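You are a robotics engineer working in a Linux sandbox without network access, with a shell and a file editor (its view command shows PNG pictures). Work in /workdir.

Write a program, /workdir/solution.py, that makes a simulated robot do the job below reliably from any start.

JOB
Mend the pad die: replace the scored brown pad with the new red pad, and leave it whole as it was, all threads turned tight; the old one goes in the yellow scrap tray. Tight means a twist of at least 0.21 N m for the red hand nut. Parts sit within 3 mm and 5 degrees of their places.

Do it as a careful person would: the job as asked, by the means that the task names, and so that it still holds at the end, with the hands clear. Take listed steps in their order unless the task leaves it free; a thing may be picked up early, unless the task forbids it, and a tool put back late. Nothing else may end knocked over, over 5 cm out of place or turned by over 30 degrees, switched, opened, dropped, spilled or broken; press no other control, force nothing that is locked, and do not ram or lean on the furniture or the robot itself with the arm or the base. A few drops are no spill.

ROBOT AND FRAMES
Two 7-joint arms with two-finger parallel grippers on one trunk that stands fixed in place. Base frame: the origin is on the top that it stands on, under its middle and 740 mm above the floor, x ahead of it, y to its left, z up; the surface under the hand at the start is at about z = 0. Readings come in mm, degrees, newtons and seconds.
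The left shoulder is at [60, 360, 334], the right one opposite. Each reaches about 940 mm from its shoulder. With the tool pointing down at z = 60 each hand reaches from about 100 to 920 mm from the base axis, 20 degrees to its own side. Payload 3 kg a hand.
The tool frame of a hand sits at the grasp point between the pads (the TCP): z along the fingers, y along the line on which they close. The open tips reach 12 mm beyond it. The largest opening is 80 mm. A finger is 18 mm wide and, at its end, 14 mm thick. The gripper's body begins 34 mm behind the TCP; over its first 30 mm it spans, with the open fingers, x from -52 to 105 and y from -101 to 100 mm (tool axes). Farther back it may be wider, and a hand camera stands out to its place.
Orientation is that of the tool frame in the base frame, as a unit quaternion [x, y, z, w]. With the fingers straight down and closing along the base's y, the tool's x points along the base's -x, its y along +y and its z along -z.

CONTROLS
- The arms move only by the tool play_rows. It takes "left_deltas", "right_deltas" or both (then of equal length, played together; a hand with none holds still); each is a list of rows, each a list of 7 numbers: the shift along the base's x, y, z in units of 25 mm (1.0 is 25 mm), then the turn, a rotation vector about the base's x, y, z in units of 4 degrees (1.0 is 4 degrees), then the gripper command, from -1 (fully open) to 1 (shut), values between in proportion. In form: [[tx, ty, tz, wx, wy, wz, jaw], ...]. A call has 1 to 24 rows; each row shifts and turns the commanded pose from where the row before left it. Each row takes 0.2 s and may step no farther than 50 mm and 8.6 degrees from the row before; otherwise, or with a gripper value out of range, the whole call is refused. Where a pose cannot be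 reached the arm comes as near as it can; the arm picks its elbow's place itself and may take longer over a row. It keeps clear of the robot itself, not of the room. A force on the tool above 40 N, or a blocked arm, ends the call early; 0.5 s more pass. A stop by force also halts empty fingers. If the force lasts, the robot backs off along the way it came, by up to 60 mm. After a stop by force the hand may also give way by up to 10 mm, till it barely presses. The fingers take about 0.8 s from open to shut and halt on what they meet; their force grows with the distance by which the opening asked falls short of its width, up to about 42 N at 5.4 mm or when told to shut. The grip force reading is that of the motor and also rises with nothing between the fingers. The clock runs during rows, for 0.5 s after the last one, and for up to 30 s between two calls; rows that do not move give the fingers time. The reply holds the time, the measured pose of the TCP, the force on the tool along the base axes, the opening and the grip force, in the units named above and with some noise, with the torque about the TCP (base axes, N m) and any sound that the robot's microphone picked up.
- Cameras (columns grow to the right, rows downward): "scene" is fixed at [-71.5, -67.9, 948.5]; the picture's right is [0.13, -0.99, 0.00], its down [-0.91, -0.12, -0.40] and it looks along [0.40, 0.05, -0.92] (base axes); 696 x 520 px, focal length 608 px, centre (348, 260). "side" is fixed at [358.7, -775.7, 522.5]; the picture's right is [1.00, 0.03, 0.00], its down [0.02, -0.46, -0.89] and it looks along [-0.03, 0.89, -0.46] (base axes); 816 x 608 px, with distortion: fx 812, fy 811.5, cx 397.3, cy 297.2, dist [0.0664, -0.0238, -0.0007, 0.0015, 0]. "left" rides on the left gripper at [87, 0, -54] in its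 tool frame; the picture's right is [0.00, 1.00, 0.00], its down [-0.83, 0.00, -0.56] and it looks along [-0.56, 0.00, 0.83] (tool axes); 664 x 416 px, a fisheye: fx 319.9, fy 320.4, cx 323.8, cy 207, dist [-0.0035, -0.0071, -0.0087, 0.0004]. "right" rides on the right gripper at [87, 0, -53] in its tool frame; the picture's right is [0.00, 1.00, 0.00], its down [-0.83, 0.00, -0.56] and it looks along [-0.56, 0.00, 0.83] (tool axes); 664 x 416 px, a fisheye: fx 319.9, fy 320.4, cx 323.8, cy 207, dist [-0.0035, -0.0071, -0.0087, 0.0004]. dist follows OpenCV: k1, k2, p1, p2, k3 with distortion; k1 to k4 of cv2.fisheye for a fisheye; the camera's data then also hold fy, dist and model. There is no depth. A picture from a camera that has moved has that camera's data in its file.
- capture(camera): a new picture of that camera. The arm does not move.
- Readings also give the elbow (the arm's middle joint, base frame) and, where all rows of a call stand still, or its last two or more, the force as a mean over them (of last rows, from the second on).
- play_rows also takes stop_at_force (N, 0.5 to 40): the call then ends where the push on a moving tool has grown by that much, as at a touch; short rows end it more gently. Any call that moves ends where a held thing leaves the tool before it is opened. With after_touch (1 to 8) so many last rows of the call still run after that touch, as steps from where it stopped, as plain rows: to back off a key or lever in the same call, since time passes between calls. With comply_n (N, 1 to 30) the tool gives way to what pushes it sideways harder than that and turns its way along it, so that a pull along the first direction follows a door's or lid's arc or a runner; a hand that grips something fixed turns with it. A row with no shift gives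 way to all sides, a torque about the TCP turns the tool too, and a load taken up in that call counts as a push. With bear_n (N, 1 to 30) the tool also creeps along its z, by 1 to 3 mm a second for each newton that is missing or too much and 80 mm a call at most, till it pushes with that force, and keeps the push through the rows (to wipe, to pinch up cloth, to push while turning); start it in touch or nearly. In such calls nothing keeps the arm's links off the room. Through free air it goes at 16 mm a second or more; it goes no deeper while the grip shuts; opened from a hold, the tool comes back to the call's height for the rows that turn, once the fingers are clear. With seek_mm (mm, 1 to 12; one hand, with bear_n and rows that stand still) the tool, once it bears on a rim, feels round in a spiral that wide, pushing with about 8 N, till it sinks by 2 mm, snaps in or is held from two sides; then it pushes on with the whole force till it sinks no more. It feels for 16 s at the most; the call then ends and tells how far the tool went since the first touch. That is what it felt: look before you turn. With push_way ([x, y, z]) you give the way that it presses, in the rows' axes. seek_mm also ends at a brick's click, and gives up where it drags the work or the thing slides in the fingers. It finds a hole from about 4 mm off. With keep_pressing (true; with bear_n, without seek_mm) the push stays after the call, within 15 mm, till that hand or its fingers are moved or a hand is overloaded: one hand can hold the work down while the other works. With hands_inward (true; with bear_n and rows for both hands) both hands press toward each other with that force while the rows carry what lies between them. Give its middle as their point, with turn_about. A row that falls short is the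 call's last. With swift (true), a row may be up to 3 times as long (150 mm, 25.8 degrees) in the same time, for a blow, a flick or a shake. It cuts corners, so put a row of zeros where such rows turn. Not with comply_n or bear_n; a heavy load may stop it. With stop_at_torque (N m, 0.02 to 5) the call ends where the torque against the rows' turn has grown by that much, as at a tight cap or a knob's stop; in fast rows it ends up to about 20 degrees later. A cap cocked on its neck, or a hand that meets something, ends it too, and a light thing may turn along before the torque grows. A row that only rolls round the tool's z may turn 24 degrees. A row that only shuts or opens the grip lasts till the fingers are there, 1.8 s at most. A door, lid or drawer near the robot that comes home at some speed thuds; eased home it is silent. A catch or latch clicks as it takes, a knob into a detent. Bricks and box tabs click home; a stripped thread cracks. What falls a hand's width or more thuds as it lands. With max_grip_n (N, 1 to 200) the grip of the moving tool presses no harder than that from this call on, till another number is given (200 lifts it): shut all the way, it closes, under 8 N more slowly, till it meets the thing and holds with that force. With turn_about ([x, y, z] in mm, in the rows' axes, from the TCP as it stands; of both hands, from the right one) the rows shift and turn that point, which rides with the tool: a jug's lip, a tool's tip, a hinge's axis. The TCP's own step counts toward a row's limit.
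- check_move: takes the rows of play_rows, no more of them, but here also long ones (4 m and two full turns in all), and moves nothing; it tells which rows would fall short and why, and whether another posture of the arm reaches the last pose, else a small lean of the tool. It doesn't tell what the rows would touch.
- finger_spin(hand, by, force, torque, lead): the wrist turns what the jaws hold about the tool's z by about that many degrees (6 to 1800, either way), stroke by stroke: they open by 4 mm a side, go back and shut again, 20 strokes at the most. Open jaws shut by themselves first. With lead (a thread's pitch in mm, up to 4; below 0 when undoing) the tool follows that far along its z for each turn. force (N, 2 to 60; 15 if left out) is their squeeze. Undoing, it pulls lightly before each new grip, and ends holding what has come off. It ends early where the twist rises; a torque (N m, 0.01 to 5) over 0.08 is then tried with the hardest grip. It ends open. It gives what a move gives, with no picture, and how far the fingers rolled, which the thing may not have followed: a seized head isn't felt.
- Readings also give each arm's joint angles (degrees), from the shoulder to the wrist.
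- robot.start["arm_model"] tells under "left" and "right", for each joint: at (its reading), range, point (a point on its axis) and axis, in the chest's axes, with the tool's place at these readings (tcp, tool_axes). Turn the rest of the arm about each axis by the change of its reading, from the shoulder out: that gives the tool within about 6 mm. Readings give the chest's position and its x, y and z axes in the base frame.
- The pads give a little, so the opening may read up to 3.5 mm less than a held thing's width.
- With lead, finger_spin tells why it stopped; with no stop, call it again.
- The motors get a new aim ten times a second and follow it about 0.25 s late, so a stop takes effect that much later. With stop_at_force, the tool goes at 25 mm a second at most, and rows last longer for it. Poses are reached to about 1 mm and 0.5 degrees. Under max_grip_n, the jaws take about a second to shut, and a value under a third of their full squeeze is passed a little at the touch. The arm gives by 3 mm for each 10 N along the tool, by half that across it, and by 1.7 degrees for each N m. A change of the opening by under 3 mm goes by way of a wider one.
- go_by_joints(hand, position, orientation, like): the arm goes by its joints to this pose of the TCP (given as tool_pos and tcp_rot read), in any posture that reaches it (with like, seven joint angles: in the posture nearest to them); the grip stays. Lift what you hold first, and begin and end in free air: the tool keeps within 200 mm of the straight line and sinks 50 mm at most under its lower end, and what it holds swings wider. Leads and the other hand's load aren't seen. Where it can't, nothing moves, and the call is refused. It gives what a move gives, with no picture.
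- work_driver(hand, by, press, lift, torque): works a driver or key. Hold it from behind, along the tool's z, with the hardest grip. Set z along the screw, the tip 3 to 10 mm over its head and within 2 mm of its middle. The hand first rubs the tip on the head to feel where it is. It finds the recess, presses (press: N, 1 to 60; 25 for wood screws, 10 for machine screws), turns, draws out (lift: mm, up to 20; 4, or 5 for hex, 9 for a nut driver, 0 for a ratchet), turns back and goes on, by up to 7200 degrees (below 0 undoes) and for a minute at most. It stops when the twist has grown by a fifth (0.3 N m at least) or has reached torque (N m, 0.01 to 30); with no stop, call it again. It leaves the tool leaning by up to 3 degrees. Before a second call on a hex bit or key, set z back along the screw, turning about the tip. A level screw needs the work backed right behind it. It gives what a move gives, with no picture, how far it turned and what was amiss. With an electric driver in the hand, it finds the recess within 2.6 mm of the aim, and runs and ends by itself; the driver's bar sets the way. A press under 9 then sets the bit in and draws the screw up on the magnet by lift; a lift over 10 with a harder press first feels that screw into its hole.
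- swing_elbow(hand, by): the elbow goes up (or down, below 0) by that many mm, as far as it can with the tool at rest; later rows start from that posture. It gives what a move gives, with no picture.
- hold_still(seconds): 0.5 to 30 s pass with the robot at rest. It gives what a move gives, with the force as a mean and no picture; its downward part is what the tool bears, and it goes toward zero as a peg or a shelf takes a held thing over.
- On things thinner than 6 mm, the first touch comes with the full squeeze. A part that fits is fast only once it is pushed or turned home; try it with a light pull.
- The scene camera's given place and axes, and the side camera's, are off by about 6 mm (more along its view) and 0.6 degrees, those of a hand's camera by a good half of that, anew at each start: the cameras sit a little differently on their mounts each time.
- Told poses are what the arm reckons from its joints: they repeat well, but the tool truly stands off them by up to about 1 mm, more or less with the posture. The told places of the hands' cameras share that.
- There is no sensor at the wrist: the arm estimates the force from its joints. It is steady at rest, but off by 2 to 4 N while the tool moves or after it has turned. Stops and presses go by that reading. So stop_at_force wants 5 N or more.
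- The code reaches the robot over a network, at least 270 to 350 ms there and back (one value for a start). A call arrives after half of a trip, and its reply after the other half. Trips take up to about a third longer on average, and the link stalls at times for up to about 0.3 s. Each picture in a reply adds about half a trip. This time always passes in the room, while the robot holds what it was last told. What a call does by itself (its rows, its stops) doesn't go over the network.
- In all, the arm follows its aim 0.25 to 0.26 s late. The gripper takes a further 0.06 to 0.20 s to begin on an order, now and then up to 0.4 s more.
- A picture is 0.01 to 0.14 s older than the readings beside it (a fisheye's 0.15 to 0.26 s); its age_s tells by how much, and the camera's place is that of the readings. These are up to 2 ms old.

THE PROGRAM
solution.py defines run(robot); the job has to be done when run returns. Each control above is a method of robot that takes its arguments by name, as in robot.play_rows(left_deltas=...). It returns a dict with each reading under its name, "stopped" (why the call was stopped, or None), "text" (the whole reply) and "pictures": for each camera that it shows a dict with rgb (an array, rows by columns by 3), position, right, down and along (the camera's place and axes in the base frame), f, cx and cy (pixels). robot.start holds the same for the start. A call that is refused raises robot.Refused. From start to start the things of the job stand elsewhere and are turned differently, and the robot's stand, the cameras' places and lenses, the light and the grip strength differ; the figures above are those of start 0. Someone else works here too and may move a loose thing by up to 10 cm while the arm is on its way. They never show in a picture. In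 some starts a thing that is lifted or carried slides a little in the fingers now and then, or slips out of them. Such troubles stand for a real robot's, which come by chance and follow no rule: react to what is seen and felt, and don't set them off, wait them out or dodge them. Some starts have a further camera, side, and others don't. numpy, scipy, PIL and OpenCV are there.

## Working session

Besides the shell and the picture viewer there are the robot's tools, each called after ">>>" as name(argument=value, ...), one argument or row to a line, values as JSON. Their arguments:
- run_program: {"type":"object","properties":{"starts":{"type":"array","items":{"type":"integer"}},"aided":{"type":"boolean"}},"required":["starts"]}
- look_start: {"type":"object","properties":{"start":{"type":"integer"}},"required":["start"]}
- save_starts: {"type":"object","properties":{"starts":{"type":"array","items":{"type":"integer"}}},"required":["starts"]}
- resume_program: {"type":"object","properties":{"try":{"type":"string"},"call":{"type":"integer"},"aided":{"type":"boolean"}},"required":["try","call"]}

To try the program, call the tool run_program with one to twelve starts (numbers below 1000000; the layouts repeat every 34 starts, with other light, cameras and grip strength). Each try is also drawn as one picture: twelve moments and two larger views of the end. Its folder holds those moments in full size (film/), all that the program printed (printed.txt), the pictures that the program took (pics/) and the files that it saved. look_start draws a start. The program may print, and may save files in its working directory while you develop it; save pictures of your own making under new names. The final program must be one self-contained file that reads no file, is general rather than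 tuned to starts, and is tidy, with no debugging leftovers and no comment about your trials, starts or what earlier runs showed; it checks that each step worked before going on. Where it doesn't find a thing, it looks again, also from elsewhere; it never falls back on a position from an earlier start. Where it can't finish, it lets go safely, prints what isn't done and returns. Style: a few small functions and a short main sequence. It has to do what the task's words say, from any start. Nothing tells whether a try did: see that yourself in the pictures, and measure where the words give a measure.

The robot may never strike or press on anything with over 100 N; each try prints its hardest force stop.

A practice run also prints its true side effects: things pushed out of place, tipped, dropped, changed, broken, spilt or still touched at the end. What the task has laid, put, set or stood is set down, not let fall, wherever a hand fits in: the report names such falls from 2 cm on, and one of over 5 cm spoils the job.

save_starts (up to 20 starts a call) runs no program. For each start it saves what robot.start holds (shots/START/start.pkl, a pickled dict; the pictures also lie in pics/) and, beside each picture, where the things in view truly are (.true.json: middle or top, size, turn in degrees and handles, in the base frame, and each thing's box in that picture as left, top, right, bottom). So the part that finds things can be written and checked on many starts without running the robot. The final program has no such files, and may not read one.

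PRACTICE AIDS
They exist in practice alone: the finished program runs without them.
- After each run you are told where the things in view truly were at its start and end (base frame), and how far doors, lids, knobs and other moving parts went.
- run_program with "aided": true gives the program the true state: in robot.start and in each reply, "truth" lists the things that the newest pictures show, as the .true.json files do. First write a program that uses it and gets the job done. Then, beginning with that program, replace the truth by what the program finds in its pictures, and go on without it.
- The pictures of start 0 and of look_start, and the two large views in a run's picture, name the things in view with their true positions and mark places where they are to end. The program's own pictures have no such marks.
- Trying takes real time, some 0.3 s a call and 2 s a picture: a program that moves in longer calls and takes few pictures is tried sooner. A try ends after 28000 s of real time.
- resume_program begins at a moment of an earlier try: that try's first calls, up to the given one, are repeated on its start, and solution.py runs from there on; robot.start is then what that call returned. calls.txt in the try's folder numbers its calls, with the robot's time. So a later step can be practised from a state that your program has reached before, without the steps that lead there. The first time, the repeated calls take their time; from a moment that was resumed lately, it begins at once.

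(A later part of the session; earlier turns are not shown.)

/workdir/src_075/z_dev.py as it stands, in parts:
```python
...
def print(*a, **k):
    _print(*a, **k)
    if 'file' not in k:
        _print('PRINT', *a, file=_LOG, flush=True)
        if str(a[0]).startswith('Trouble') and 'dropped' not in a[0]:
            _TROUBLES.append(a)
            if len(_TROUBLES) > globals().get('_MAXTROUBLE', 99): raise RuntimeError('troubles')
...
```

```bash
cd /workdir; grep -c finger_spin runs/075_*/calls.txt | cut -d: -f2 | tr '\n' ' '
```

```text
2 2 2 2 2 2 2 2 2 2 2 2 
```

>>> run_program(
  starts=[310,311,312,313,314,315,316,317,318,319,320,321],
)

```text
start 310: the program ran to its end; ended at 928 s after 382 calls; force stops 0; side effects: none; picture: runs/076_start310/film.png
truly, at the start (base frame, mm): new red pad middle [166.0, -260.0, 20.0], turned -42.0 degrees; keeper plate middle [355.0, -60.0, 47.0], turned -90.0 degrees; red hand nut middle [355.0, 26.0, 59.0], turned -90.0 degrees; red hand nut middle [355.0, -146.0, 59.0], turned -90.0 degrees; scored brown pad middle [355.0, -60.0, 48.0], turned -90.0 degrees; yellow scrap tray top [365.0, 165.0, 4.0], turned -90.0 degrees; pad die leaflet middle [592.0, 62.0, 133.0], turned -86.0 degrees; blue banded die middle [250.0, -430.0, 32.0], turned -90.0 degrees; die set-up leaflet middle [624.0, -680.0, 133.0], turned -90.0 degrees; yellow scrap tray middle [365.0, 165.0, 15.0], turned -90.0 degrees
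truly, at the end (base frame, mm): new red pad middle [355.0, -59.0, 48.0], turned -90.0 degrees; keeper plate middle [356.0, -59.0, 47.0], turned -90.0 degrees; red hand nut middle [355.0, 26.0, 59.0], turned -19.0 degrees; red hand nut middle [355.0, -146.0, 59.0], turned 59.0 degrees; scored brown pad middle [367.0, 166.0, 24.0], turned -91.0 degrees; yellow scrap tray top [365.0, 165.0, 4.0], turned -90.0 degrees
The die is mended.

start 311: the program ran to its end; ended at 861 s after 378 calls; force stops 0; side effects: none; picture: runs/076_start311/film.png
truly, at the start (base frame, mm): new red pad middle [218.0, -70.0, 20.0], turned 59.0 degrees; keeper plate middle [355.0, -60.0, 47.0], turned -90.0 degrees; red hand nut middle [355.0, 26.0, 59.0], turned -90.0 degrees; red hand nut middle [355.0, -146.0, 59.0], turned -90.0 degrees; scored brown pad middle [355.0, -60.0, 48.0], turned -90.0 degrees; yellow scrap tray top [365.0, 165.0, 4.0], turned -90.0 degrees; pad die leaflet middle [568.0, -183.0, 133.0], turned -88.0 degrees; yellow scrap tray middle [365.0, 165.0, 15.0], turned -90.0 degrees; blue banded die middle [250.0, -430.0, 32.0], turned -90.0 degrees; green banded die middle [250.0, -506.0, 32.0], turned -90.0 degrees
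truly, at the end (base frame, mm): new red pad middle [355.0, -60.0, 48.0], turned 90.0 degrees; keeper plate middle [355.0, -61.0, 47.0], turned -90.0 degrees; red hand nut middle [355.0, 26.0, 59.0], turned 68.0 degrees; red hand nut middle [355.0, -146.0, 59.0], turned 53.0 degrees; scored brown pad middle [367.0, 165.0, 24.0], turned -90.0 degrees; yellow scrap tray top [365.0, 165.0, 4.0], turned -90.0 degrees
Trouble: the keeper plate left the fingers.
The die is mended.

start 312: the program ran to its end; ended at 807 s after 350 calls; force stops 0; side effects: none; picture: runs/076_start312/film.png
truly, at the start (base frame, mm): new red pad middle [216.0, -75.0, 20.0], turned 116.0 degrees; keeper plate middle [355.0, -60.0, 47.0], turned -90.0 degrees; red hand nut middle [355.0, 26.0, 59.0], turned -90.0 degrees; red hand nut middle [355.0, -146.0, 59.0], turned -90.0 degrees; scored brown pad middle [355.0, -60.0, 48.0], turned -90.0 degrees; yellow scrap tray top [365.0, 165.0, 4.0], turned -90.0 degrees; pad die leaflet middle [607.0, -75.0, 133.0], turned -96.0 degrees; yellow scrap tray middle [365.0, 165.0, 15.0], turned -90.0 degrees; blue banded die middle [250.0, -430.0, 32.0], turned -90.0 degrees; green banded die middle [250.0, -506.0, 32.0], turned -90.0 degrees; die set-up leaflet middle [624.0, -680.0, 133.0], turned -90.0 degrees; yellow banded die middle [250.0, -580.0, 32.0], turned -90.0 degrees
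truly, at the end (base frame, mm): new red pad middle [355.0, -60.0, 48.0], turned 90.0 degrees; keeper plate middle [355.0, -60.0, 47.0], turned -90.0 degrees; red hand nut middle [355.0, 26.0, 59.0], turned 70.0 degrees; red hand nut middle [355.0, -146.0, 59.0], turned 53.0 degrees; scored brown pad middle [366.0, 167.0, 24.0], turned -90.0 degrees; yellow scrap tray top [365.0, 165.0, 4.0], turned -90.0 degrees
The die is mended.

start 313: the program ran to its end; ended at 806 s after 347 calls; force stops 0; side effects: none; picture: runs/076_start313/film.png
truly, at the start (base frame, mm): new red pad middle [219.0, 8.0, 20.0], turned -56.0 degrees; keeper plate middle [355.0, -10.0, 47.0], turned -90.0 degrees; red hand nut middle [355.0, 76.0, 59.0], turned -90.0 degrees; red hand nut middle [355.0, -96.0, 59.0], turned -90.0 degrees; scored brown pad middle [355.0, -10.0, 48.0], turned -90.0 degrees; yellow scrap tray top [365.0, 215.0, 4.0], turned -90.0 degrees; pad die leaflet middle [576.0, 15.0, 133.0], turned -87.0 degrees; yellow scrap tray middle [365.0, 215.0, 15.0], turned -90.0 degrees
truly, at the end (base frame, mm): new red pad middle [355.0, -10.0, 48.0], turned -90.0 degrees; keeper plate middle [355.0, -9.0, 47.0], turned -90.0 degrees; red hand nut middle [355.0, 76.0, 59.0], turned -15.0 degrees; red hand nut middle [355.0, -96.0, 59.0], turned 55.0 degrees; scored brown pad middle [366.0, 218.0, 24.0], turned -90.0 degrees; yellow scrap tray top [365.0, 215.0, 4.0], turned -90.0 degrees
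The die is mended.

start 314: the program ran to its end; ended at 834 s after 346 calls; force stops 1, the hardest at 40 N; side effects: none; picture: runs/076_start314/film.png
truly, at the start (base frame, mm): new red pad middle [154.0, 30.0, 20.0], turned -20.0 degrees; keeper plate middle [305.0, 40.0, 47.0], turned -90.0 degrees; red hand nut middle [305.0, 126.0, 59.0], turned -90.0 degrees; red hand nut middle [305.0, -46.0, 59.0], turned -90.0 degrees; scored brown pad middle [305.0, 40.0, 48.0], turned -90.0 degrees; yellow scrap tray top [262.0, 206.0, 4.0], turned -157.0 degrees; pad die leaflet middle [526.0, 59.0, 133.0], turned -83.0 degrees; yellow scrap tray middle [262.0, 206.0, 15.0], turned -157.0 degrees
truly, at the end (base frame, mm): new red pad middle [305.0, 40.0, 48.0], turned -90.0 degrees; keeper plate middle [305.0, 41.0, 47.0], turned -90.0 degrees; red hand nut middle [305.0, 126.0, 59.0], turned 81.0 degrees; red hand nut middle [305.0, -46.0, 59.0], turned 53.0 degrees; scored brown pad middle [262.0, 204.0, 24.0], turned 24.0 degrees; yellow scrap tray top [262.0, 206.0, 4.0], turned -157.0 degrees
The die is mended.

start 315: the program ran to its end; ended at 919 s after 388 calls; force stops 0; side effects: none; picture: runs/076_start315/film.png
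truly, at the start (base frame, mm): new red pad middle [234.0, -254.0, 20.0], turned -100.0 degrees; keeper plate middle [355.0, -10.0, 47.0], turned -90.0 degrees; red hand nut middle [355.0, 76.0, 59.0], turned -90.0 degrees; red hand nut middle [355.0, -96.0, 59.0], turned -90.0 degrees; scored brown pad middle [355.0, -10.0, 48.0], turned -90.0 degrees; yellow scrap tray top [312.0, 162.0, 4.0], turned 18.0 degrees; pad die leaflet middle [589.0, 123.0, 133.0], turned -100.0 degrees; yellow scrap tray middle [312.0, 162.0, 15.0], turned 18.0 degrees; die set-up leaflet middle [624.0, -630.0, 133.0], turned -90.0 degrees
truly, at the end (base frame, mm): new red pad middle [355.0, -10.0, 48.0], turned -90.0 degrees; keeper plate middle [356.0, -10.0, 47.0], turned -90.0 degrees; red hand nut middle [355.0, 76.0, 59.0], turned 73.0 degrees; red hand nut middle [355.0, -96.0, 59.0], turned 53.0 degrees; scored brown pad middle [314.0, 161.0, 24.0], turned 18.0 degrees; yellow scrap tray top [312.0, 162.0, 4.0], turned 17.0 degrees
Trouble: the keeper plate left the fingers.
The die is mended.

start 316: the program ran to its end; ended at 808 s after 343 calls; force stops 0; side effects: none; picture: runs/076_start316/film.png
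truly, at the start (base frame, mm): new red pad middle [189.0, -203.0, 20.0], turned 7.0 degrees; keeper plate middle [255.0, -60.0, 47.0], turned -90.0 degrees; red hand nut middle [255.0, 26.0, 59.0], turned -90.0 degrees; red hand nut middle [255.0, -146.0, 59.0], turned -90.0 degrees; scored brown pad middle [255.0, -60.0, 48.0], turned -90.0 degrees; yellow scrap tray top [265.0, 165.0, 4.0], turned -90.0 degrees; pad die leaflet middle [507.0, -31.0, 133.0], turned -88.0 degrees; die set-up leaflet middle [524.0, -680.0, 133.0], turned -90.0 degrees
truly, at the end (base frame, mm): new red pad middle [255.0, -60.0, 48.0], turned 90.0 degrees; keeper plate middle [255.0, -60.0, 47.0], turned -90.0 degrees; red hand nut middle [255.0, 26.0, 59.0], turned 51.0 degrees; red hand nut middle [255.0, -146.0, 59.0], turned 40.0 degrees; scored brown pad middle [268.0, 166.0, 24.0], turned -90.0 degrees; yellow scrap tray top [265.0, 165.0, 4.0], turned -90.0 degrees
The die is mended.

start 317: the program ran to its end; ended at 860 s after 365 calls; force stops 0; side effects: none; picture: runs/076_start317/film.png
truly, at the start (base frame, mm): new red pad middle [451.0, 82.0, 20.0], turned 10.0 degrees; keeper plate middle [355.0, 40.0, 47.0], turned -90.0 degrees; red hand nut middle [355.0, 126.0, 59.0], turned -90.0 degrees; red hand nut middle [355.0, -46.0, 59.0], turned -90.0 degrees; scored brown pad middle [355.0, 40.0, 48.0], turned -90.0 degrees; yellow scrap tray top [324.0, 218.0, 4.0], turned -147.0 degrees; pad die leaflet middle [618.0, 61.0, 133.0], turned -90.0 degrees; yellow scrap tray middle [324.0, 218.0, 15.0], turned -147.0 degrees
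truly, at the end (base frame, mm): new red pad middle [355.0, 40.0, 48.0], turned 90.0 degrees; keeper plate middle [354.0, 41.0, 47.0], turned -90.0 degrees; red hand nut middle [355.0, 126.0, 59.0], turned -15.0 degrees; red hand nut middle [355.0, -46.0, 59.0], turned 12.0 degrees; scored brown pad middle [325.0, 221.0, 24.0], turned -146.0 degrees; yellow scrap tray top [324.0, 218.0, 4.0], turned -147.0 degrees
The die is mended.

start 318: the program ran to its end; ended at 855 s after 356 calls; force stops 0; side effects: none; picture: runs/076_start318/film.png
truly, at the start (base frame, mm): new red pad middle [442.0, -72.0, 20.0], turned 59.0 degrees; keeper plate middle [355.0, -10.0, 47.0], turned -90.0 degrees; red hand nut middle [355.0, 76.0, 59.0], turned -90.0 degrees; red hand nut middle [355.0, -96.0, 59.0], turned -90.0 degrees; scored brown pad middle [355.0, -10.0, 48.0], turned -90.0 degrees; yellow scrap tray top [365.0, 215.0, 4.0], turned -90.0 degrees; pad die leaflet middle [617.0, 30.0, 133.0], turned -94.0 degrees; yellow scrap tray middle [365.0, 215.0, 15.0], turned -90.0 degrees
truly, at the end (base frame, mm): new red pad middle [355.0, -10.0, 48.0], turned 90.0 degrees; keeper plate middle [355.0, -10.0, 47.0], turned -90.0 degrees; red hand nut middle [355.0, 76.0, 59.0], turned -17.0 degrees; red hand nut middle [355.0, -96.0, 59.0], turned -26.0 degrees; scored brown pad middle [367.0, 216.0, 24.0], turned -90.0 degrees; yellow scrap tray top [365.0, 215.0, 4.0], turned -90.0 degrees
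The die is mended.

start 319: the program ran to its end; ended at 807 s after 359 calls; force stops 0; side effects: none; picture: runs/076_start319/film.png
truly, at the start (base frame, mm): new red pad middle [153.0, -25.0, 20.0], turned -51.0 degrees; keeper plate middle [355.0, 40.0, 47.0], turned -90.0 degrees; red hand nut middle [355.0, 126.0, 59.0], turned -90.0 degrees; red hand nut middle [355.0, -46.0, 59.0], turned -90.0 degrees; scored brown pad middle [355.0, 40.0, 48.0], turned -90.0 degrees; yellow scrap tray top [365.0, 265.0, 4.0], turned -90.0 degrees; pad die leaflet middle [560.0, 132.0, 133.0], turned -86.0 degrees; yellow scrap tray middle [365.0, 265.0, 15.0], turned -90.0 degrees
truly, at the end (base frame, mm): new red pad middle [355.0, 40.0, 48.0], turned -90.0 degrees; keeper plate middle [355.0, 39.0, 47.0], turned -90.0 degrees; red hand nut middle [355.0, 126.0, 59.0], turned 78.0 degrees; red hand nut middle [355.0, -46.0, 59.0], turned 58.0 degrees; scored brown pad middle [370.0, 263.0, 24.0], turned -91.0 degrees; yellow scrap tray top [365.0, 265.0, 4.0], turned -90.0 degrees
The die is mended.

start 320: the program ran to its end; ended at 820 s after 344 calls; force stops 0; side effects: none; picture: runs/076_start320/film.png
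truly, at the start (base frame, mm): new red pad middle [288.0, -199.0, 20.0], turned -139.0 degrees; keeper plate middle [305.0, -10.0, 47.0], turned -90.0 degrees; red hand nut middle [305.0, 76.0, 59.0], turned -90.0 degrees; red hand nut middle [305.0, -96.0, 59.0], turned -90.0 degrees; scored brown pad middle [305.0, -10.0, 48.0], turned -90.0 degrees; yellow scrap tray top [315.0, 215.0, 4.0], turned -90.0 degrees; pad die leaflet middle [487.0, -130.0, 133.0], turned -87.0 degrees
truly, at the end (base frame, mm): new red pad middle [305.0, -9.0, 48.0], turned -90.0 degrees; keeper plate middle [305.0, -9.0, 47.0], turned -90.0 degrees; red hand nut middle [305.0, 76.0, 59.0], turned 81.0 degrees; red hand nut middle [305.0, -96.0, 59.0], turned 21.0 degrees; scored brown pad middle [317.0, 217.0, 24.0], turned -91.0 degrees; yellow scrap tray top [315.0, 215.0, 4.0], turned -90.0 degrees
The die is mended.

start 321: the program ran to its end; ended at 1141 s after 464 calls; force stops 0; side effects: none; picture: runs/076_start321/film.png
truly, at the start (base frame, mm): new red pad middle [319.0, -115.0, 20.0], turned 65.0 degrees; keeper plate middle [355.0, 90.0, 47.0], turned -90.0 degrees; red hand nut middle [355.0, 176.0, 59.0], turned -90.0 degrees; red hand nut middle [355.0, 4.0, 59.0], turned -90.0 degrees; scored brown pad middle [355.0, 90.0, 48.0], turned -90.0 degrees; yellow scrap tray top [371.0, 253.0, 4.0], turned -178.0 degrees; pad die leaflet middle [604.0, -7.0, 133.0], turned -91.0 degrees; yellow scrap tray middle [371.0, 253.0, 15.0], turned -178.0 degrees
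truly, at the end (base frame, mm): new red pad middle [355.0, 90.0, 48.0], turned 90.0 degrees; keeper plate middle [355.0, 90.0, 47.0], turned -90.0 degrees; red hand nut middle [355.0, 176.0, 59.0], turned 123.0 degrees; red hand nut middle [355.0, 4.0, 59.0], turned 59.0 degrees; scored brown pad middle [372.0, 255.0, 24.0], turned 3.0 degrees; yellow scrap tray top [371.0, 253.0, 4.0], turned -178.0 degrees
Trouble: the left nut left the fingers.
Trouble: the keeper plate left the fingers.
The die is mended.
```

```bash
cd /workdir; grep -c finger_spin runs/076_*/calls.txt | cut -d: -f2 | tr '\n' ' '
```

```text
2 2 2 2 3 2 2 2 2 2 2 2 
```

>>> run_program(
  starts=[322,323,324,325,326,327,328,329,330,331],
)

```text
start 322: the program ran to its end; ended at 913 s after 381 calls; force stops 0; side effects: none; picture: runs/077_start322/film.png
truly, at the start (base frame, mm): new red pad middle [224.0, -101.0, 20.0], turned -38.0 degrees; keeper plate middle [355.0, 90.0, 47.0], turned -90.0 degrees; red hand nut middle [355.0, 176.0, 59.0], turned -90.0 degrees; red hand nut middle [355.0, 4.0, 59.0], turned -90.0 degrees; scored brown pad middle [355.0, 90.0, 48.0], turned -90.0 degrees; yellow scrap tray top [365.0, 315.0, 4.0], turned -90.0 degrees; pad die leaflet middle [571.0, -20.0, 133.0], turned -88.0 degrees; yellow scrap tray middle [365.0, 315.0, 15.0], turned -90.0 degrees
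truly, at the end (base frame, mm): new red pad middle [355.0, 90.0, 48.0], turned -90.0 degrees; keeper plate middle [355.0, 89.0, 47.0], turned -90.0 degrees; red hand nut middle [355.0, 176.0, 59.0], turned 89.0 degrees; red hand nut middle [355.0, 4.0, 59.0], turned -23.0 degrees; scored brown pad middle [367.0, 316.0, 24.0], turned -90.0 degrees; yellow scrap tray top [365.0, 315.0, 4.0], turned -90.0 degrees
Trouble: the right nut left the fingers.
The die is mended.

start 323: the program ran to its end; ended at 810 s after 347 calls; force stops 0; side effects: none; picture: runs/077_start323/film.png
truly, at the start (base frame, mm): new red pad middle [160.0, -118.0, 20.0], turned -94.0 degrees; keeper plate middle [355.0, -60.0, 47.0], turned -90.0 degrees; red hand nut middle [355.0, 26.0, 59.0], turned -90.0 degrees; red hand nut middle [355.0, -146.0, 59.0], turned -90.0 degrees; scored brown pad middle [355.0, -60.0, 48.0], turned -90.0 degrees; yellow scrap tray top [365.0, 165.0, 4.0], turned -90.0 degrees; pad die leaflet middle [576.0, -84.0, 133.0], turned -94.0 degrees; yellow scrap tray middle [365.0, 165.0, 15.0], turned -90.0 degrees; blue banded die middle [250.0, -430.0, 32.0], turned -90.0 degrees
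truly, at the end (base frame, mm): new red pad middle [355.0, -60.0, 48.0], turned -90.0 degrees; keeper plate middle [355.0, -60.0, 47.0], turned -90.0 degrees; red hand nut middle [355.0, 26.0, 59.0], turned 40.0 degrees; red hand nut middle [355.0, -146.0, 59.0], turned 50.0 degrees; scored brown pad middle [366.0, 166.0, 24.0], turned -92.0 degrees; yellow scrap tray top [365.0, 165.0, 4.0], turned -90.0 degrees
The die is mended.

start 324: the program ran to its end; ended at 899 s after 383 calls; force stops 0; side effects: none; picture: runs/077_start324/film.png
truly, at the start (base frame, mm): new red pad middle [109.0, -45.0, 20.0], turned 19.0 degrees; keeper plate middle [305.0, 90.0, 47.0], turned -90.0 degrees; red hand nut middle [305.0, 176.0, 59.0], turned -90.0 degrees; red hand nut middle [305.0, 4.0, 59.0], turned -90.0 degrees; scored brown pad middle [305.0, 90.0, 48.0], turned -90.0 degrees; yellow scrap tray top [278.0, 262.0, 4.0], turned 14.0 degrees; pad die leaflet middle [530.0, 24.0, 133.0], turned -92.0 degrees; yellow scrap tray middle [278.0, 262.0, 15.0], turned 14.0 degrees
truly, at the end (base frame, mm): new red pad middle [305.0, 90.0, 48.0], turned -90.0 degrees; keeper plate middle [306.0, 91.0, 47.0], turned -90.0 degrees; red hand nut middle [305.0, 176.0, 59.0], turned -49.0 degrees; red hand nut middle [305.0, 4.0, 59.0], turned 32.0 degrees; scored brown pad middle [276.0, 263.0, 24.0], turned 14.0 degrees; yellow scrap tray top [278.0, 262.0, 4.0], turned 13.0 degrees
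The die is mended.

start 325: the program ran to its end; ended at 799 s after 344 calls; force stops 0; side effects: none; picture: runs/077_start325/film.png
truly, at the start (base frame, mm): new red pad middle [238.0, 25.0, 20.0], turned -160.0 degrees; keeper plate middle [355.0, -60.0, 47.0], turned -90.0 degrees; red hand nut middle [355.0, 26.0, 59.0], turned -90.0 degrees; red hand nut middle [355.0, -146.0, 59.0], turned -90.0 degrees; scored brown pad middle [355.0, -60.0, 48.0], turned -90.0 degrees; yellow scrap tray top [365.0, 165.0, 4.0], turned -90.0 degrees; pad die leaflet middle [540.0, 23.0, 133.0], turned -92.0 degrees; yellow scrap tray middle [365.0, 165.0, 15.0], turned -90.0 degrees; die set-up leaflet middle [624.0, -680.0, 133.0], turned -90.0 degrees
truly, at the end (base frame, mm): new red pad middle [355.0, -60.0, 48.0], turned -90.0 degrees; keeper plate middle [355.0, -59.0, 47.0], turned -90.0 degrees; red hand nut middle [355.0, 26.0, 59.0], turned 27.0 degrees; red hand nut middle [355.0, -146.0, 59.0], turned 57.0 degrees; scored brown pad middle [367.0, 166.0, 24.0], turned -90.0 degrees; yellow scrap tray top [365.0, 165.0, 4.0], turned -90.0 degrees
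The die is mended.

start 326: the program ran to its end; ended at 843 s after 352 calls; force stops 0; side effects: none; picture: runs/077_start326/film.png
truly, at the start (base frame, mm): new red pad middle [379.0, -146.0, 20.0], turned -7.0 degrees; keeper plate middle [355.0, 40.0, 47.0], turned -90.0 degrees; red hand nut middle [355.0, 126.0, 59.0], turned -90.0 degrees; red hand nut middle [355.0, -46.0, 59.0], turned -90.0 degrees; scored brown pad middle [355.0, 40.0, 48.0], turned -90.0 degrees; yellow scrap tray top [365.0, 265.0, 4.0], turned -90.0 degrees; pad die leaflet middle [579.0, 70.0, 133.0], turned -101.0 degrees; yellow scrap tray middle [365.0, 265.0, 15.0], turned -90.0 degrees
truly, at the end (base frame, mm): new red pad middle [355.0, 40.0, 48.0], turned 90.0 degrees; keeper plate middle [355.0, 40.0, 47.0], turned -90.0 degrees; red hand nut middle [355.0, 126.0, 59.0], turned 79.0 degrees; red hand nut middle [355.0, -46.0, 59.0], turned 57.0 degrees; scored brown pad middle [365.0, 268.0, 24.0], turned -90.0 degrees; yellow scrap tray top [365.0, 265.0, 4.0], turned -90.0 degrees
The die is mended.

start 327: the program ran to its end; ended at 816 s after 347 calls; force stops 0; side effects: none; picture: runs/077_start327/film.png
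truly, at the start (base frame, mm): new red pad middle [208.0, -58.0, 20.0], turned -107.0 degrees; keeper plate middle [355.0, 40.0, 47.0], turned -90.0 degrees; red hand nut middle [355.0, 126.0, 59.0], turned -90.0 degrees; red hand nut middle [355.0, -46.0, 59.0], turned -90.0 degrees; scored brown pad middle [355.0, 40.0, 48.0], turned -90.0 degrees; yellow scrap tray top [354.0, 224.0, 4.0], turned -33.0 degrees; pad die leaflet middle [580.0, -13.0, 133.0], turned -86.0 degrees; yellow scrap tray middle [354.0, 224.0, 15.0], turned -33.0 degrees; blue banded die middle [250.0, -330.0, 32.0], turned -90.0 degrees
truly, at the end (base frame, mm): new red pad middle [355.0, 40.0, 48.0], turned -90.0 degrees; keeper plate middle [355.0, 40.0, 47.0], turned -90.0 degrees; red hand nut middle [355.0, 126.0, 59.0], turned 80.0 degrees; red hand nut middle [355.0, -46.0, 59.0], turned 60.0 degrees; scored brown pad middle [354.0, 220.0, 24.0], turned -34.0 degrees; yellow scrap tray top [354.0, 224.0, 4.0], turned -33.0 degrees
The die is mended.

start 328: the program ran to its end; ended at 906 s after 384 calls; force stops 0; side effects: none; picture: runs/077_start328/film.png
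truly, at the start (base frame, mm): new red pad middle [302.0, -232.0, 20.0], turned 106.0 degrees; keeper plate middle [355.0, -10.0, 47.0], turned -90.0 degrees; red hand nut middle [355.0, 76.0, 59.0], turned -90.0 degrees; red hand nut middle [355.0, -96.0, 59.0], turned -90.0 degrees; scored brown pad middle [355.0, -10.0, 48.0], turned -90.0 degrees; yellow scrap tray top [365.0, 215.0, 4.0], turned -90.0 degrees; pad die leaflet middle [605.0, 94.0, 133.0], turned -90.0 degrees; yellow scrap tray middle [365.0, 215.0, 15.0], turned -90.0 degrees; blue banded die middle [250.0, -380.0, 32.0], turned -90.0 degrees
truly, at the end (base frame, mm): new red pad middle [355.0, -10.0, 48.0], turned 90.0 degrees; keeper plate middle [356.0, -10.0, 47.0], turned -90.0 degrees; red hand nut middle [355.0, 76.0, 59.0], turned 59.0 degrees; red hand nut middle [355.0, -96.0, 59.0], turned 99.0 degrees; scored brown pad middle [366.0, 217.0, 24.0], turned -90.0 degrees; yellow scrap tray top [365.0, 215.0, 4.0], turned -90.0 degrees
Trouble: the left nut left the fingers.
The die is mended.

start 329: the program ran to its end; ended at 808 s after 345 calls; force stops 0; side effects: none; picture: runs/077_start329/film.png
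truly, at the start (base frame, mm): new red pad middle [318.0, -236.0, 20.0], turned 61.0 degrees; keeper plate middle [355.0, 40.0, 47.0], turned -90.0 degrees; red hand nut middle [355.0, 126.0, 59.0], turned -90.0 degrees; red hand nut middle [355.0, -46.0, 59.0], turned -90.0 degrees; scored brown pad middle [355.0, 40.0, 48.0], turned -90.0 degrees; yellow scrap tray top [315.0, 211.0, 4.0], turned -157.0 degrees; pad die leaflet middle [598.0, 18.0, 133.0], turned -85.0 degrees; yellow scrap tray middle [315.0, 211.0, 15.0], turned -157.0 degrees; die set-up leaflet middle [624.0, -580.0, 133.0], turned -90.0 degrees
truly, at the end (base frame, mm): new red pad middle [355.0, 40.0, 48.0], turned 90.0 degrees; keeper plate middle [355.0, 39.0, 47.0], turned -90.0 degrees; red hand nut middle [355.0, 126.0, 59.0], turned 34.0 degrees; red hand nut middle [355.0, -46.0, 59.0], turned 60.0 degrees; scored brown pad middle [317.0, 211.0, 24.0], turned -156.0 degrees; yellow scrap tray top [315.0, 211.0, 4.0], turned -157.0 degrees
The die is mended.

start 330: the program ran to its end; ended at 1176 s after 478 calls; force stops 0; side effects: none; picture: runs/077_start330/film.png
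truly, at the start (base frame, mm): new red pad middle [322.0, -221.0, 20.0], turned 86.0 degrees; keeper plate middle [355.0, 90.0, 47.0], turned -90.0 degrees; red hand nut middle [355.0, 176.0, 59.0], turned -90.0 degrees; red hand nut middle [355.0, 4.0, 59.0], turned -90.0 degrees; scored brown pad middle [355.0, 90.0, 48.0], turned -90.0 degrees; yellow scrap tray top [230.0, 99.0, 4.0], turned -178.0 degrees; pad die leaflet middle [610.0, 131.0, 133.0], turned -95.0 degrees; yellow scrap tray middle [230.0, 99.0, 15.0], turned -178.0 degrees
truly, at the end (base frame, mm): new red pad middle [355.0, 90.0, 48.0], turned 90.0 degrees; keeper plate middle [355.0, 90.0, 47.0], turned -90.0 degrees; red hand nut middle [355.0, 176.0, 59.0], turned -94.0 degrees; red hand nut middle [355.0, 4.0, 59.0], turned 70.0 degrees; scored brown pad middle [230.0, 99.0, 24.0], turned 2.0 degrees; yellow scrap tray top [230.0, 99.0, 4.0], turned -178.0 degrees
Trouble: the left nut left the fingers.
Trouble: the brown pad left the fingers.
Trouble: the red pad left the fingers.
Trouble: the right nut sits askew in the fingers.
The die is mended.

start 331: the program ran to its end; ended at 836 s after 371 calls; force stops 0; side effects: none; picture: runs/077_start331/film.png
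truly, at the start (base frame, mm): new red pad middle [162.0, 8.0, 20.0], turned -158.0 degrees; keeper plate middle [305.0, -10.0, 47.0], turned -90.0 degrees; red hand nut middle [305.0, 76.0, 59.0], turned -90.0 degrees; red hand nut middle [305.0, -96.0, 59.0], turned -90.0 degrees; scored brown pad middle [305.0, -10.0, 48.0], turned -90.0 degrees; yellow scrap tray top [315.0, 215.0, 4.0], turned -90.0 degrees; pad die leaflet middle [531.0, -5.0, 133.0], turned -99.0 degrees; yellow scrap tray middle [315.0, 215.0, 15.0], turned -90.0 degrees
truly, at the end (base frame, mm): new red pad middle [305.0, -10.0, 48.0], turned -90.0 degrees; keeper plate middle [305.0, -10.0, 47.0], turned -90.0 degrees; red hand nut middle [305.0, 76.0, 59.0], turned 81.0 degrees; red hand nut middle [305.0, -96.0, 59.0], turned 95.0 degrees; scored brown pad middle [318.0, 215.0, 24.0], turned -90.0 degrees; yellow scrap tray top [315.0, 215.0, 4.0], turned -90.0 degrees
Trouble: the keeper plate left the fingers.
The die is mended.
```

```bash
cd /workdir && cmp solution.py solution_075.py && echo same && python3 -m py_compile solution.py && echo compiles && grep -c finger_spin runs/077_*/calls.txt; grep -nE "open\(|pickle|imwrite|\.save\(|truth|np\.load" solution.py; ls -d runs/07[5-9]_* | wc -l; ls runs | tail -3
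```

```text
same
compiles
runs/077_start322/calls.txt:2
runs/077_start323/calls.txt:2
runs/077_start324/calls.txt:2
runs/077_start325/calls.txt:2
runs/077_start326/calls.txt:2
runs/077_start327/calls.txt:2
runs/077_start328/calls.txt:2
runs/077_start329/calls.txt:2
runs/077_start330/calls.txt:2
runs/077_start331/calls.txt:2
34
077_start329
077_start330
077_start331
```

```bash
cd /workdir && d=$(ls -d runs/07*_start314); echo $d; ls $d; cat $d/printed.txt; grep -n -iE "stop|finger_spin" $d/calls.txt | cut -c1-260 | head -40; echo; for d in runs/07[5-7]_start*; do echo "== $d"; cat $d/printed.txt; done | cut -c1-200 | head -150
```

```text
runs/076_start314
calls.txt
film
film.png
pics
printed.txt
solution.py
The die is mended.
282:282 667.0 s finger_spin
337:337 805.5 s finger_spin
340:340 823.5 s finger_spin

== runs/075_start298
The die is mended.
== runs/075_start299
The die is mended.
== runs/075_start300
The die is mended.
== runs/075_start301
The die is mended.
== runs/075_start302
The die is mended.
== runs/075_start303
The die is mended.
== runs/075_start304
The die is mended.
== runs/075_start305
The die is mended.
== runs/075_start306
The die is mended.
== runs/075_start307
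Trouble: the brown pad left the fingers.
The die is mended.
== runs/075_start308
The die is mended.
== runs/075_start309
The die is mended.
== runs/076_start310
The die is mended.
== runs/076_start311
Trouble: the keeper plate left the fingers.
The die is mended.
== runs/076_start312
The die is mended.
== runs/076_start313
The die is mended.
== runs/076_start314
The die is mended.
== runs/076_start315
Trouble: the keeper plate left the fingers.
The die is mended.
== runs/076_start316
The die is mended.
== runs/076_start317
The die is mended.
== runs/076_start318
The die is mended.
== runs/076_start319
The die is mended.
== runs/076_start320
The die is mended.
== runs/076_start321
Trouble: the left nut left the fingers.
Trouble: the keeper plate left the fingers.
The die is mended.
== runs/077_start322
Trouble: the right nut left the fingers.
The die is mended.
== runs/077_start323
The die is mended.
== runs/077_start324
The die is mended.
== runs/077_start325
The die is mended.
== runs/077_start326
The die is mended.
== runs/077_start327
The die is mended.
== runs/077_start328
Trouble: the left nut left the fingers.
The die is mended.
== runs/077_start329
The die is mended.
== runs/077_start330
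Trouble: the left nut left the fingers.
Trouble: the brown pad left the fingers.
Trouble: the red pad left the fingers.
Trouble: the right nut sits askew in the fingers.
The die is mended.
== runs/077_start331
Trouble: the keeper plate left the fingers.
The die is mended.
```

```bash
cd /workdir && sed -n 1,40p solution.py; echo ...; tail -130 solution.py
```

```text
"""Mend the pad die: nuts and keeper off, pads swapped, keeper and nuts back on.

Lengths are in mm and angles in degrees. A pose is a 4 x 4 matrix, in the base frame unless
said otherwise. A part's own frame sits at its middle, with x along its length and z up.
"""
import collections
import contextlib
import copy
import functools
import itertools
from dataclasses import dataclass, replace

import cv2
import numpy as np
from numpy.linalg import inv, norm
from scipy.optimize import least_squares
from scipy.spatial import ConvexHull
from scipy.spatial.transform import Rotation


# ---------------------------------------------------------------- poses and shapes

def pose(x=0.0, y=0.0, z=0.0, yaw=0.0, pitch=0.0, roll=0.0):
    matrix = np.eye(4)
    matrix[:3, :3] = Rotation.from_euler("ZYX", [yaw, pitch, roll], degrees=True).as_matrix()
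    matrix[:3, 3] = x, y, z
    return matrix


def moved(at, shift=(0, 0, 0), turn=(0, 0, 0)):
    """The pose shifted, and turned about its own origin by a rotation vector."""
    matrix = at.copy()
    matrix[:3, :3] = cv2.Rodrigues(np.radians(np.asarray(turn, float)))[0] @ at[:3, :3]
    matrix[:3, 3] += shift
    return matrix


def raised(at, by):
    return moved(at, (0, 0, by))

...
    """Turn a nut up its stud until it comes free in the fingers."""
    seat = seat_under(bench, nut)
    height = np.clip(nut.at[2, 3] - seat[2, 3], 0, THREAD_LENGTH)
    for _ in range(24):
        regrip(arm, seat, height, -STROKE / 2)
        arm.roll(STROKE, STROKE_RISE)
        height = min(height + STROKE_RISE, THREAD_LENGTH)
        nut.at = raised(seat, height)
        if height == THREAD_LENGTH and not thread_holds(arm):
            return
    nut.lose()
    raise Trouble(f"the {nut.name} does not come off")


def screw_down(bench, arm, nut):
    """Start the held nut on its stud and run it down to just over its seat."""
    seat, height = seat_under(bench, nut), THREAD_LENGTH
    if tilt_of(arm.grasp @ FINGERS_DOWN) > 4 or norm(arm.grasp[:2, 3]) > 1.5:
        raise Trouble(f"the {nut.name} sits askew in the fingers")
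    for stroke in range(11):
        if stroke:
            regrip(arm, seat, height, STROKE / 2)
        arm.roll(-STROKE, -STROKE_RISE)
        height -= STROKE_RISE
        if not stroke and not thread_holds(arm):
            raise Trouble(f"the {nut.name} has not caught the thread")
        nut.at, arm.load = raised(seat, height), None


def tighten(bench, arm, nut):
    seat = seat_under(bench, nut)
    for twist in (TWISTS[0],) * 2 + (TWISTS[1],) * 2:
        regrip(arm, seat, 0, STROKE / 2)
        reply = arm.robot.finger_spin(hand=arm.side, by=360, force=25, torque=twist, lead=PITCH)
        arm.read(reply)
        if "torque asked for" in (reply["stopped"] or ""):
            nut.at = seat
            arm.release(arm.opening)
            return check_seated(bench, nut, arm.view())
    raise Trouble(f"the {nut.name} does not get tight")


# ---------------------------------------------------------------- the job

def set_aside(bench, part):
    bench.survey()
    transfer(bench, part, lambda: free_spots(bench, part))


def in_tray(bench, part):
    corners = transform(inv(bench.tray.at) @ part.at, part.kind.shape.corners)
    return np.all(abs(corners) < (76, 51, 33))


def scrap(bench, pad):
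    def goals():
        return [(abs(wrapped(yaw, 180)),
                 pad.kind.shape.standing(bench.tray.at @ pose(yaw=yaw) @ lie, TRAY_FLOOR))
                for lie in pad.kind.lies[:3] for yaw in (-30, 0, 30, 150, 180, 210)]

    bench.survey()
    if not in_tray(bench, pad):
        transfer(bench, pad, goals)
    if not in_tray(bench, pad):
        raise Trouble(f"the {pad.name} is not in the tray")


def install(bench, part, seat):
    bench.survey()
    transfer(bench, part, lambda: alike(part.kind, bench.die @ seat, 20 * (part.kind is KEEPER)))


def fasten(bench, nut, seat):
    bench.survey()
    on_stud = raised(bench.die @ seat, THREAD_LENGTH)
    arm = pick_up(bench, nut, lambda: alike(NUT, on_stud))
    wound_back = yaw_of(arm.over(on_stud[:3, 3], STROKE / 2) @ inv(arm.grasp))
    lower(bench, arm, lambda: [(0, pose(*on_stud[:3, 3], wound_back))])
    screw_down(bench, arm, nut)
    tighten(bench, arm, nut)


def lower_anywhere(bench, arm):
    """Lower the held part onto a free spot, or else right below, to be looked at afresh."""
    part = arm.load
    try:
        check_hold(bench, arm, arm.view())
        lie = lie_of(part.at)
        lower(bench, arm, lambda: free_spots(bench, part) + free_spots(bench, part, lie))
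    except (Trouble, bench.robot.Refused):
        if arm.load:
            arm.feel_to(part.kind.shape.standing(part.at, -1) @ arm.grasp)
    part.lose()


def free_hands(bench):
    for arm in bench.arms:
        if arm.load:
            lower_anywhere(bench, arm)
        if arm.jaw == 1:
            arm.release(arm.opening + 12)


def succeeds(bench, step, *things):
    for _ in range(6):
        try:
            free_hands(bench)
            step(bench, *things)
            return True
        except (Trouble, bench.robot.Refused) as trouble:
            print(f"Trouble: {trouble}.")
    return False


def run(robot):
    bench = Bench(robot)
    steps = [("find the die", find_die),
             ("find the tray and the red pad", find_loose_things),
             *[(f"take off the {nut.name}", set_aside, nut) for nut in bench.nuts],
             ("take off the keeper plate", set_aside, bench.keeper),
             ("lay the brown pad in the tray", scrap, bench.old_pad),
             ("put in the red pad", install, bench.new_pad, PAD_SEAT),
             ("put on the keeper plate", install, bench.keeper, KEEPER_SEAT),
             *[(f"screw the {nut.name} tight", fasten, nut, seat)
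               for nut, seat in zip(bench.nuts, NUT_SEATS)],
             ("see that the brown pad is still in the tray", scrap, bench.old_pad)]
    while steps and succeeds(bench, *steps[0][1:]):
        steps.pop(0)
    succeeds(bench, Bench.park)
    print("Not done: " + "; ".join(step[0] for step in steps) if steps else "The die is mended.")
```

View /workdir/runs/076_start314/film.png

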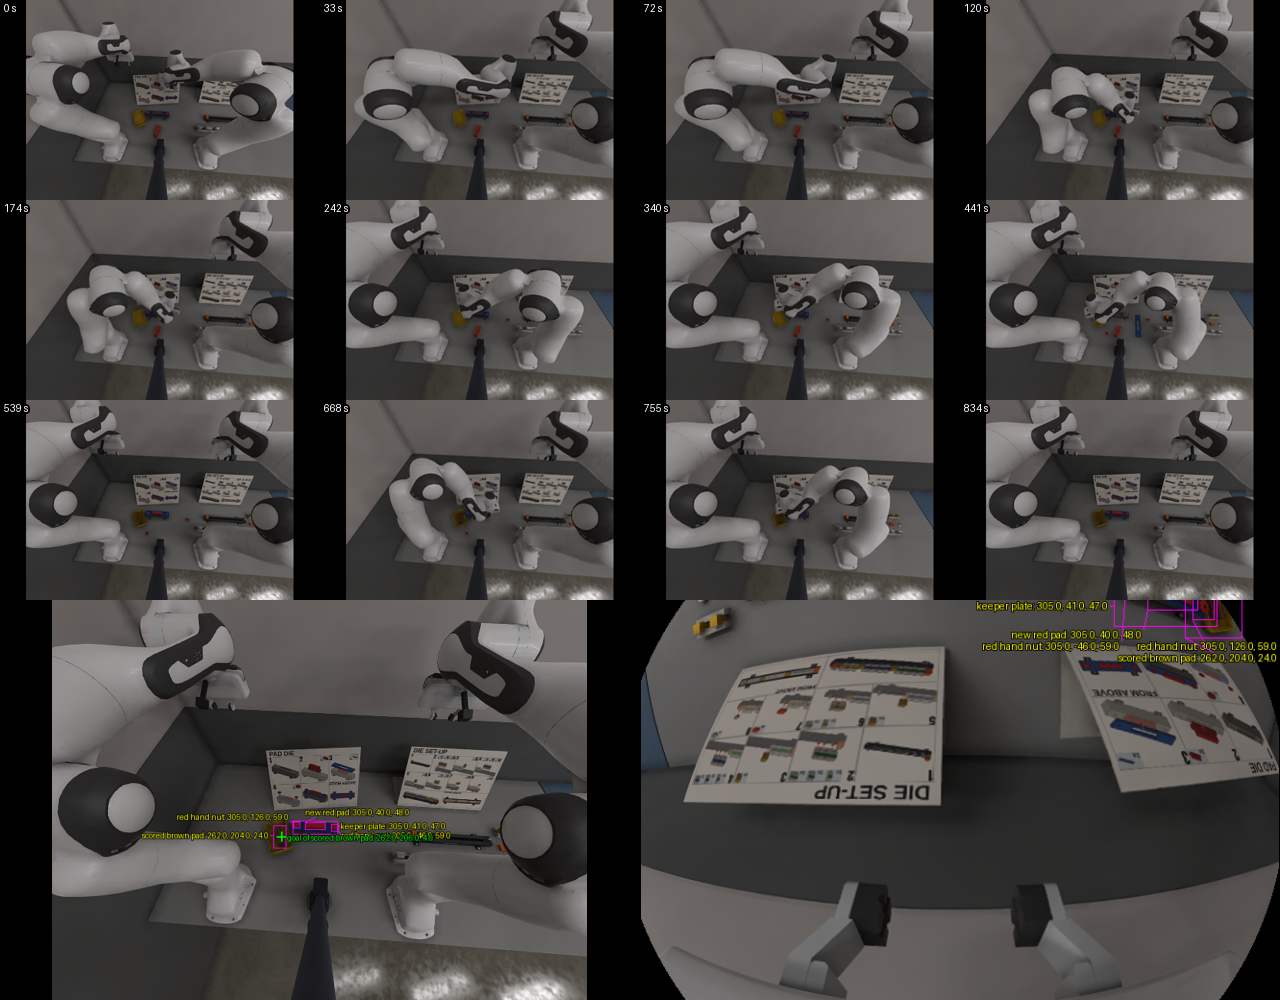

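View /workdir/runs/077_start330/film.png

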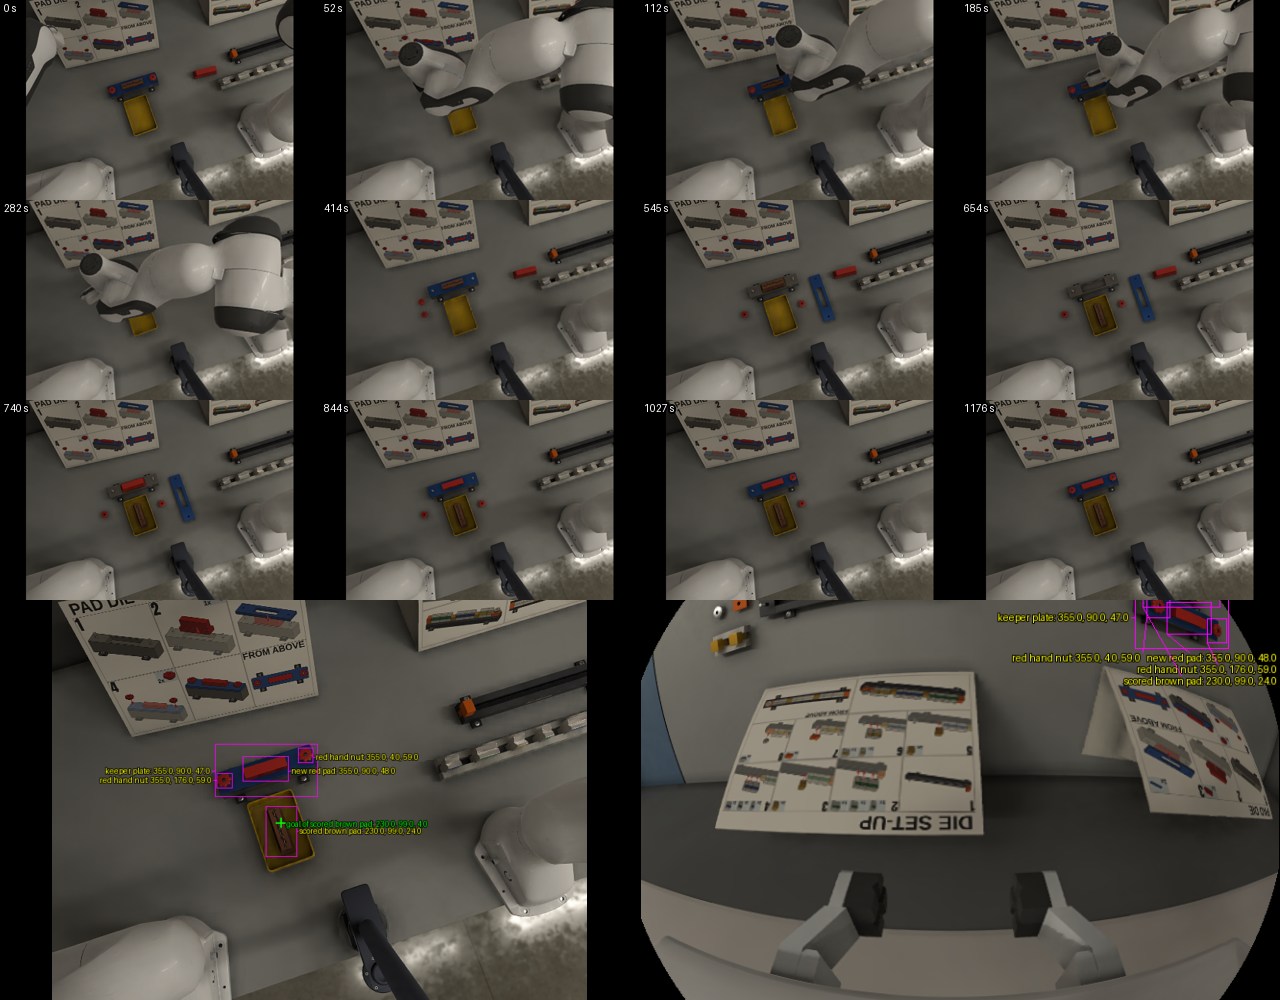

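```bash
cd /workdir && sed -n 276,286p runs/076_start314/calls.txt; sed -n 332,350p runs/076_start314/calls.txt; grep -n "TWISTS *=" solution.py; grep -c finger_spin runs/07[56]_*/calls.txt | grep -v ':2$'; for d in runs/07[5-7]_start*; do cmp -s $d/solution.py solution.py || echo differs $d; done
```

```text
276 635.3 s play_rows
277 638.3 s play_rows
278 641.5 s play_rows
279 644.6 s play_rows
280 647.9 s play_rows
281 649.1 s play_rows
282 667.0 s finger_spin
283 668.2 s play_rows
284 669.6 s play_rows
285 670.0 s capture
286 674.0 s play_rows
332 776.5 s play_rows
333 777.7 s play_rows
334 780.6 s play_rows
335 783.8 s play_rows
336 785.1 s play_rows
337 805.5 s finger_spin
338 809.1 s play_rows
339 810.3 s play_rows
340 823.5 s finger_spin
341 824.8 s play_rows
342 826.2 s play_rows
343 826.6 s capture
344 830.8 s play_rows
345 833.7 s go_by_joints
346 834.0 s capture
237:TWISTS = (0.30, 0.25)   # N m: what is asked for, and what will do if the fingers slip
runs/076_start314/calls.txt:3
```

```bash
cd /workdir && cmp solution.py solution_075.py && grep -n "^PITCH" solution.py && P=$(python3 -c "import solution; print(solution.PITCH)") && cat > solution.py <<EOF
def run(robot):
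    s = robot.start
    side = min(("left", "right"), key=lambda k: s[k + "_tool_pos"][2])
    print(side, s["text"])
    reply = robot.finger_spin(hand=side, by=360, force=25, torque=0.30, lead=$P)
    print("STOPPED:", reply["stopped"])
    print(reply["text"])
EOF
cat solution.py
```

```text
235:PITCH = 1.25
def run(robot):
    s = robot.start
    side = min(("left", "right"), key=lambda k: s[k + "_tool_pos"][2])
    print(side, s["text"])
    reply = robot.finger_spin(hand=side, by=360, force=25, torque=0.30, lead=1.25)
    print("STOPPED:", reply["stopped"])
    print(reply["text"])
```

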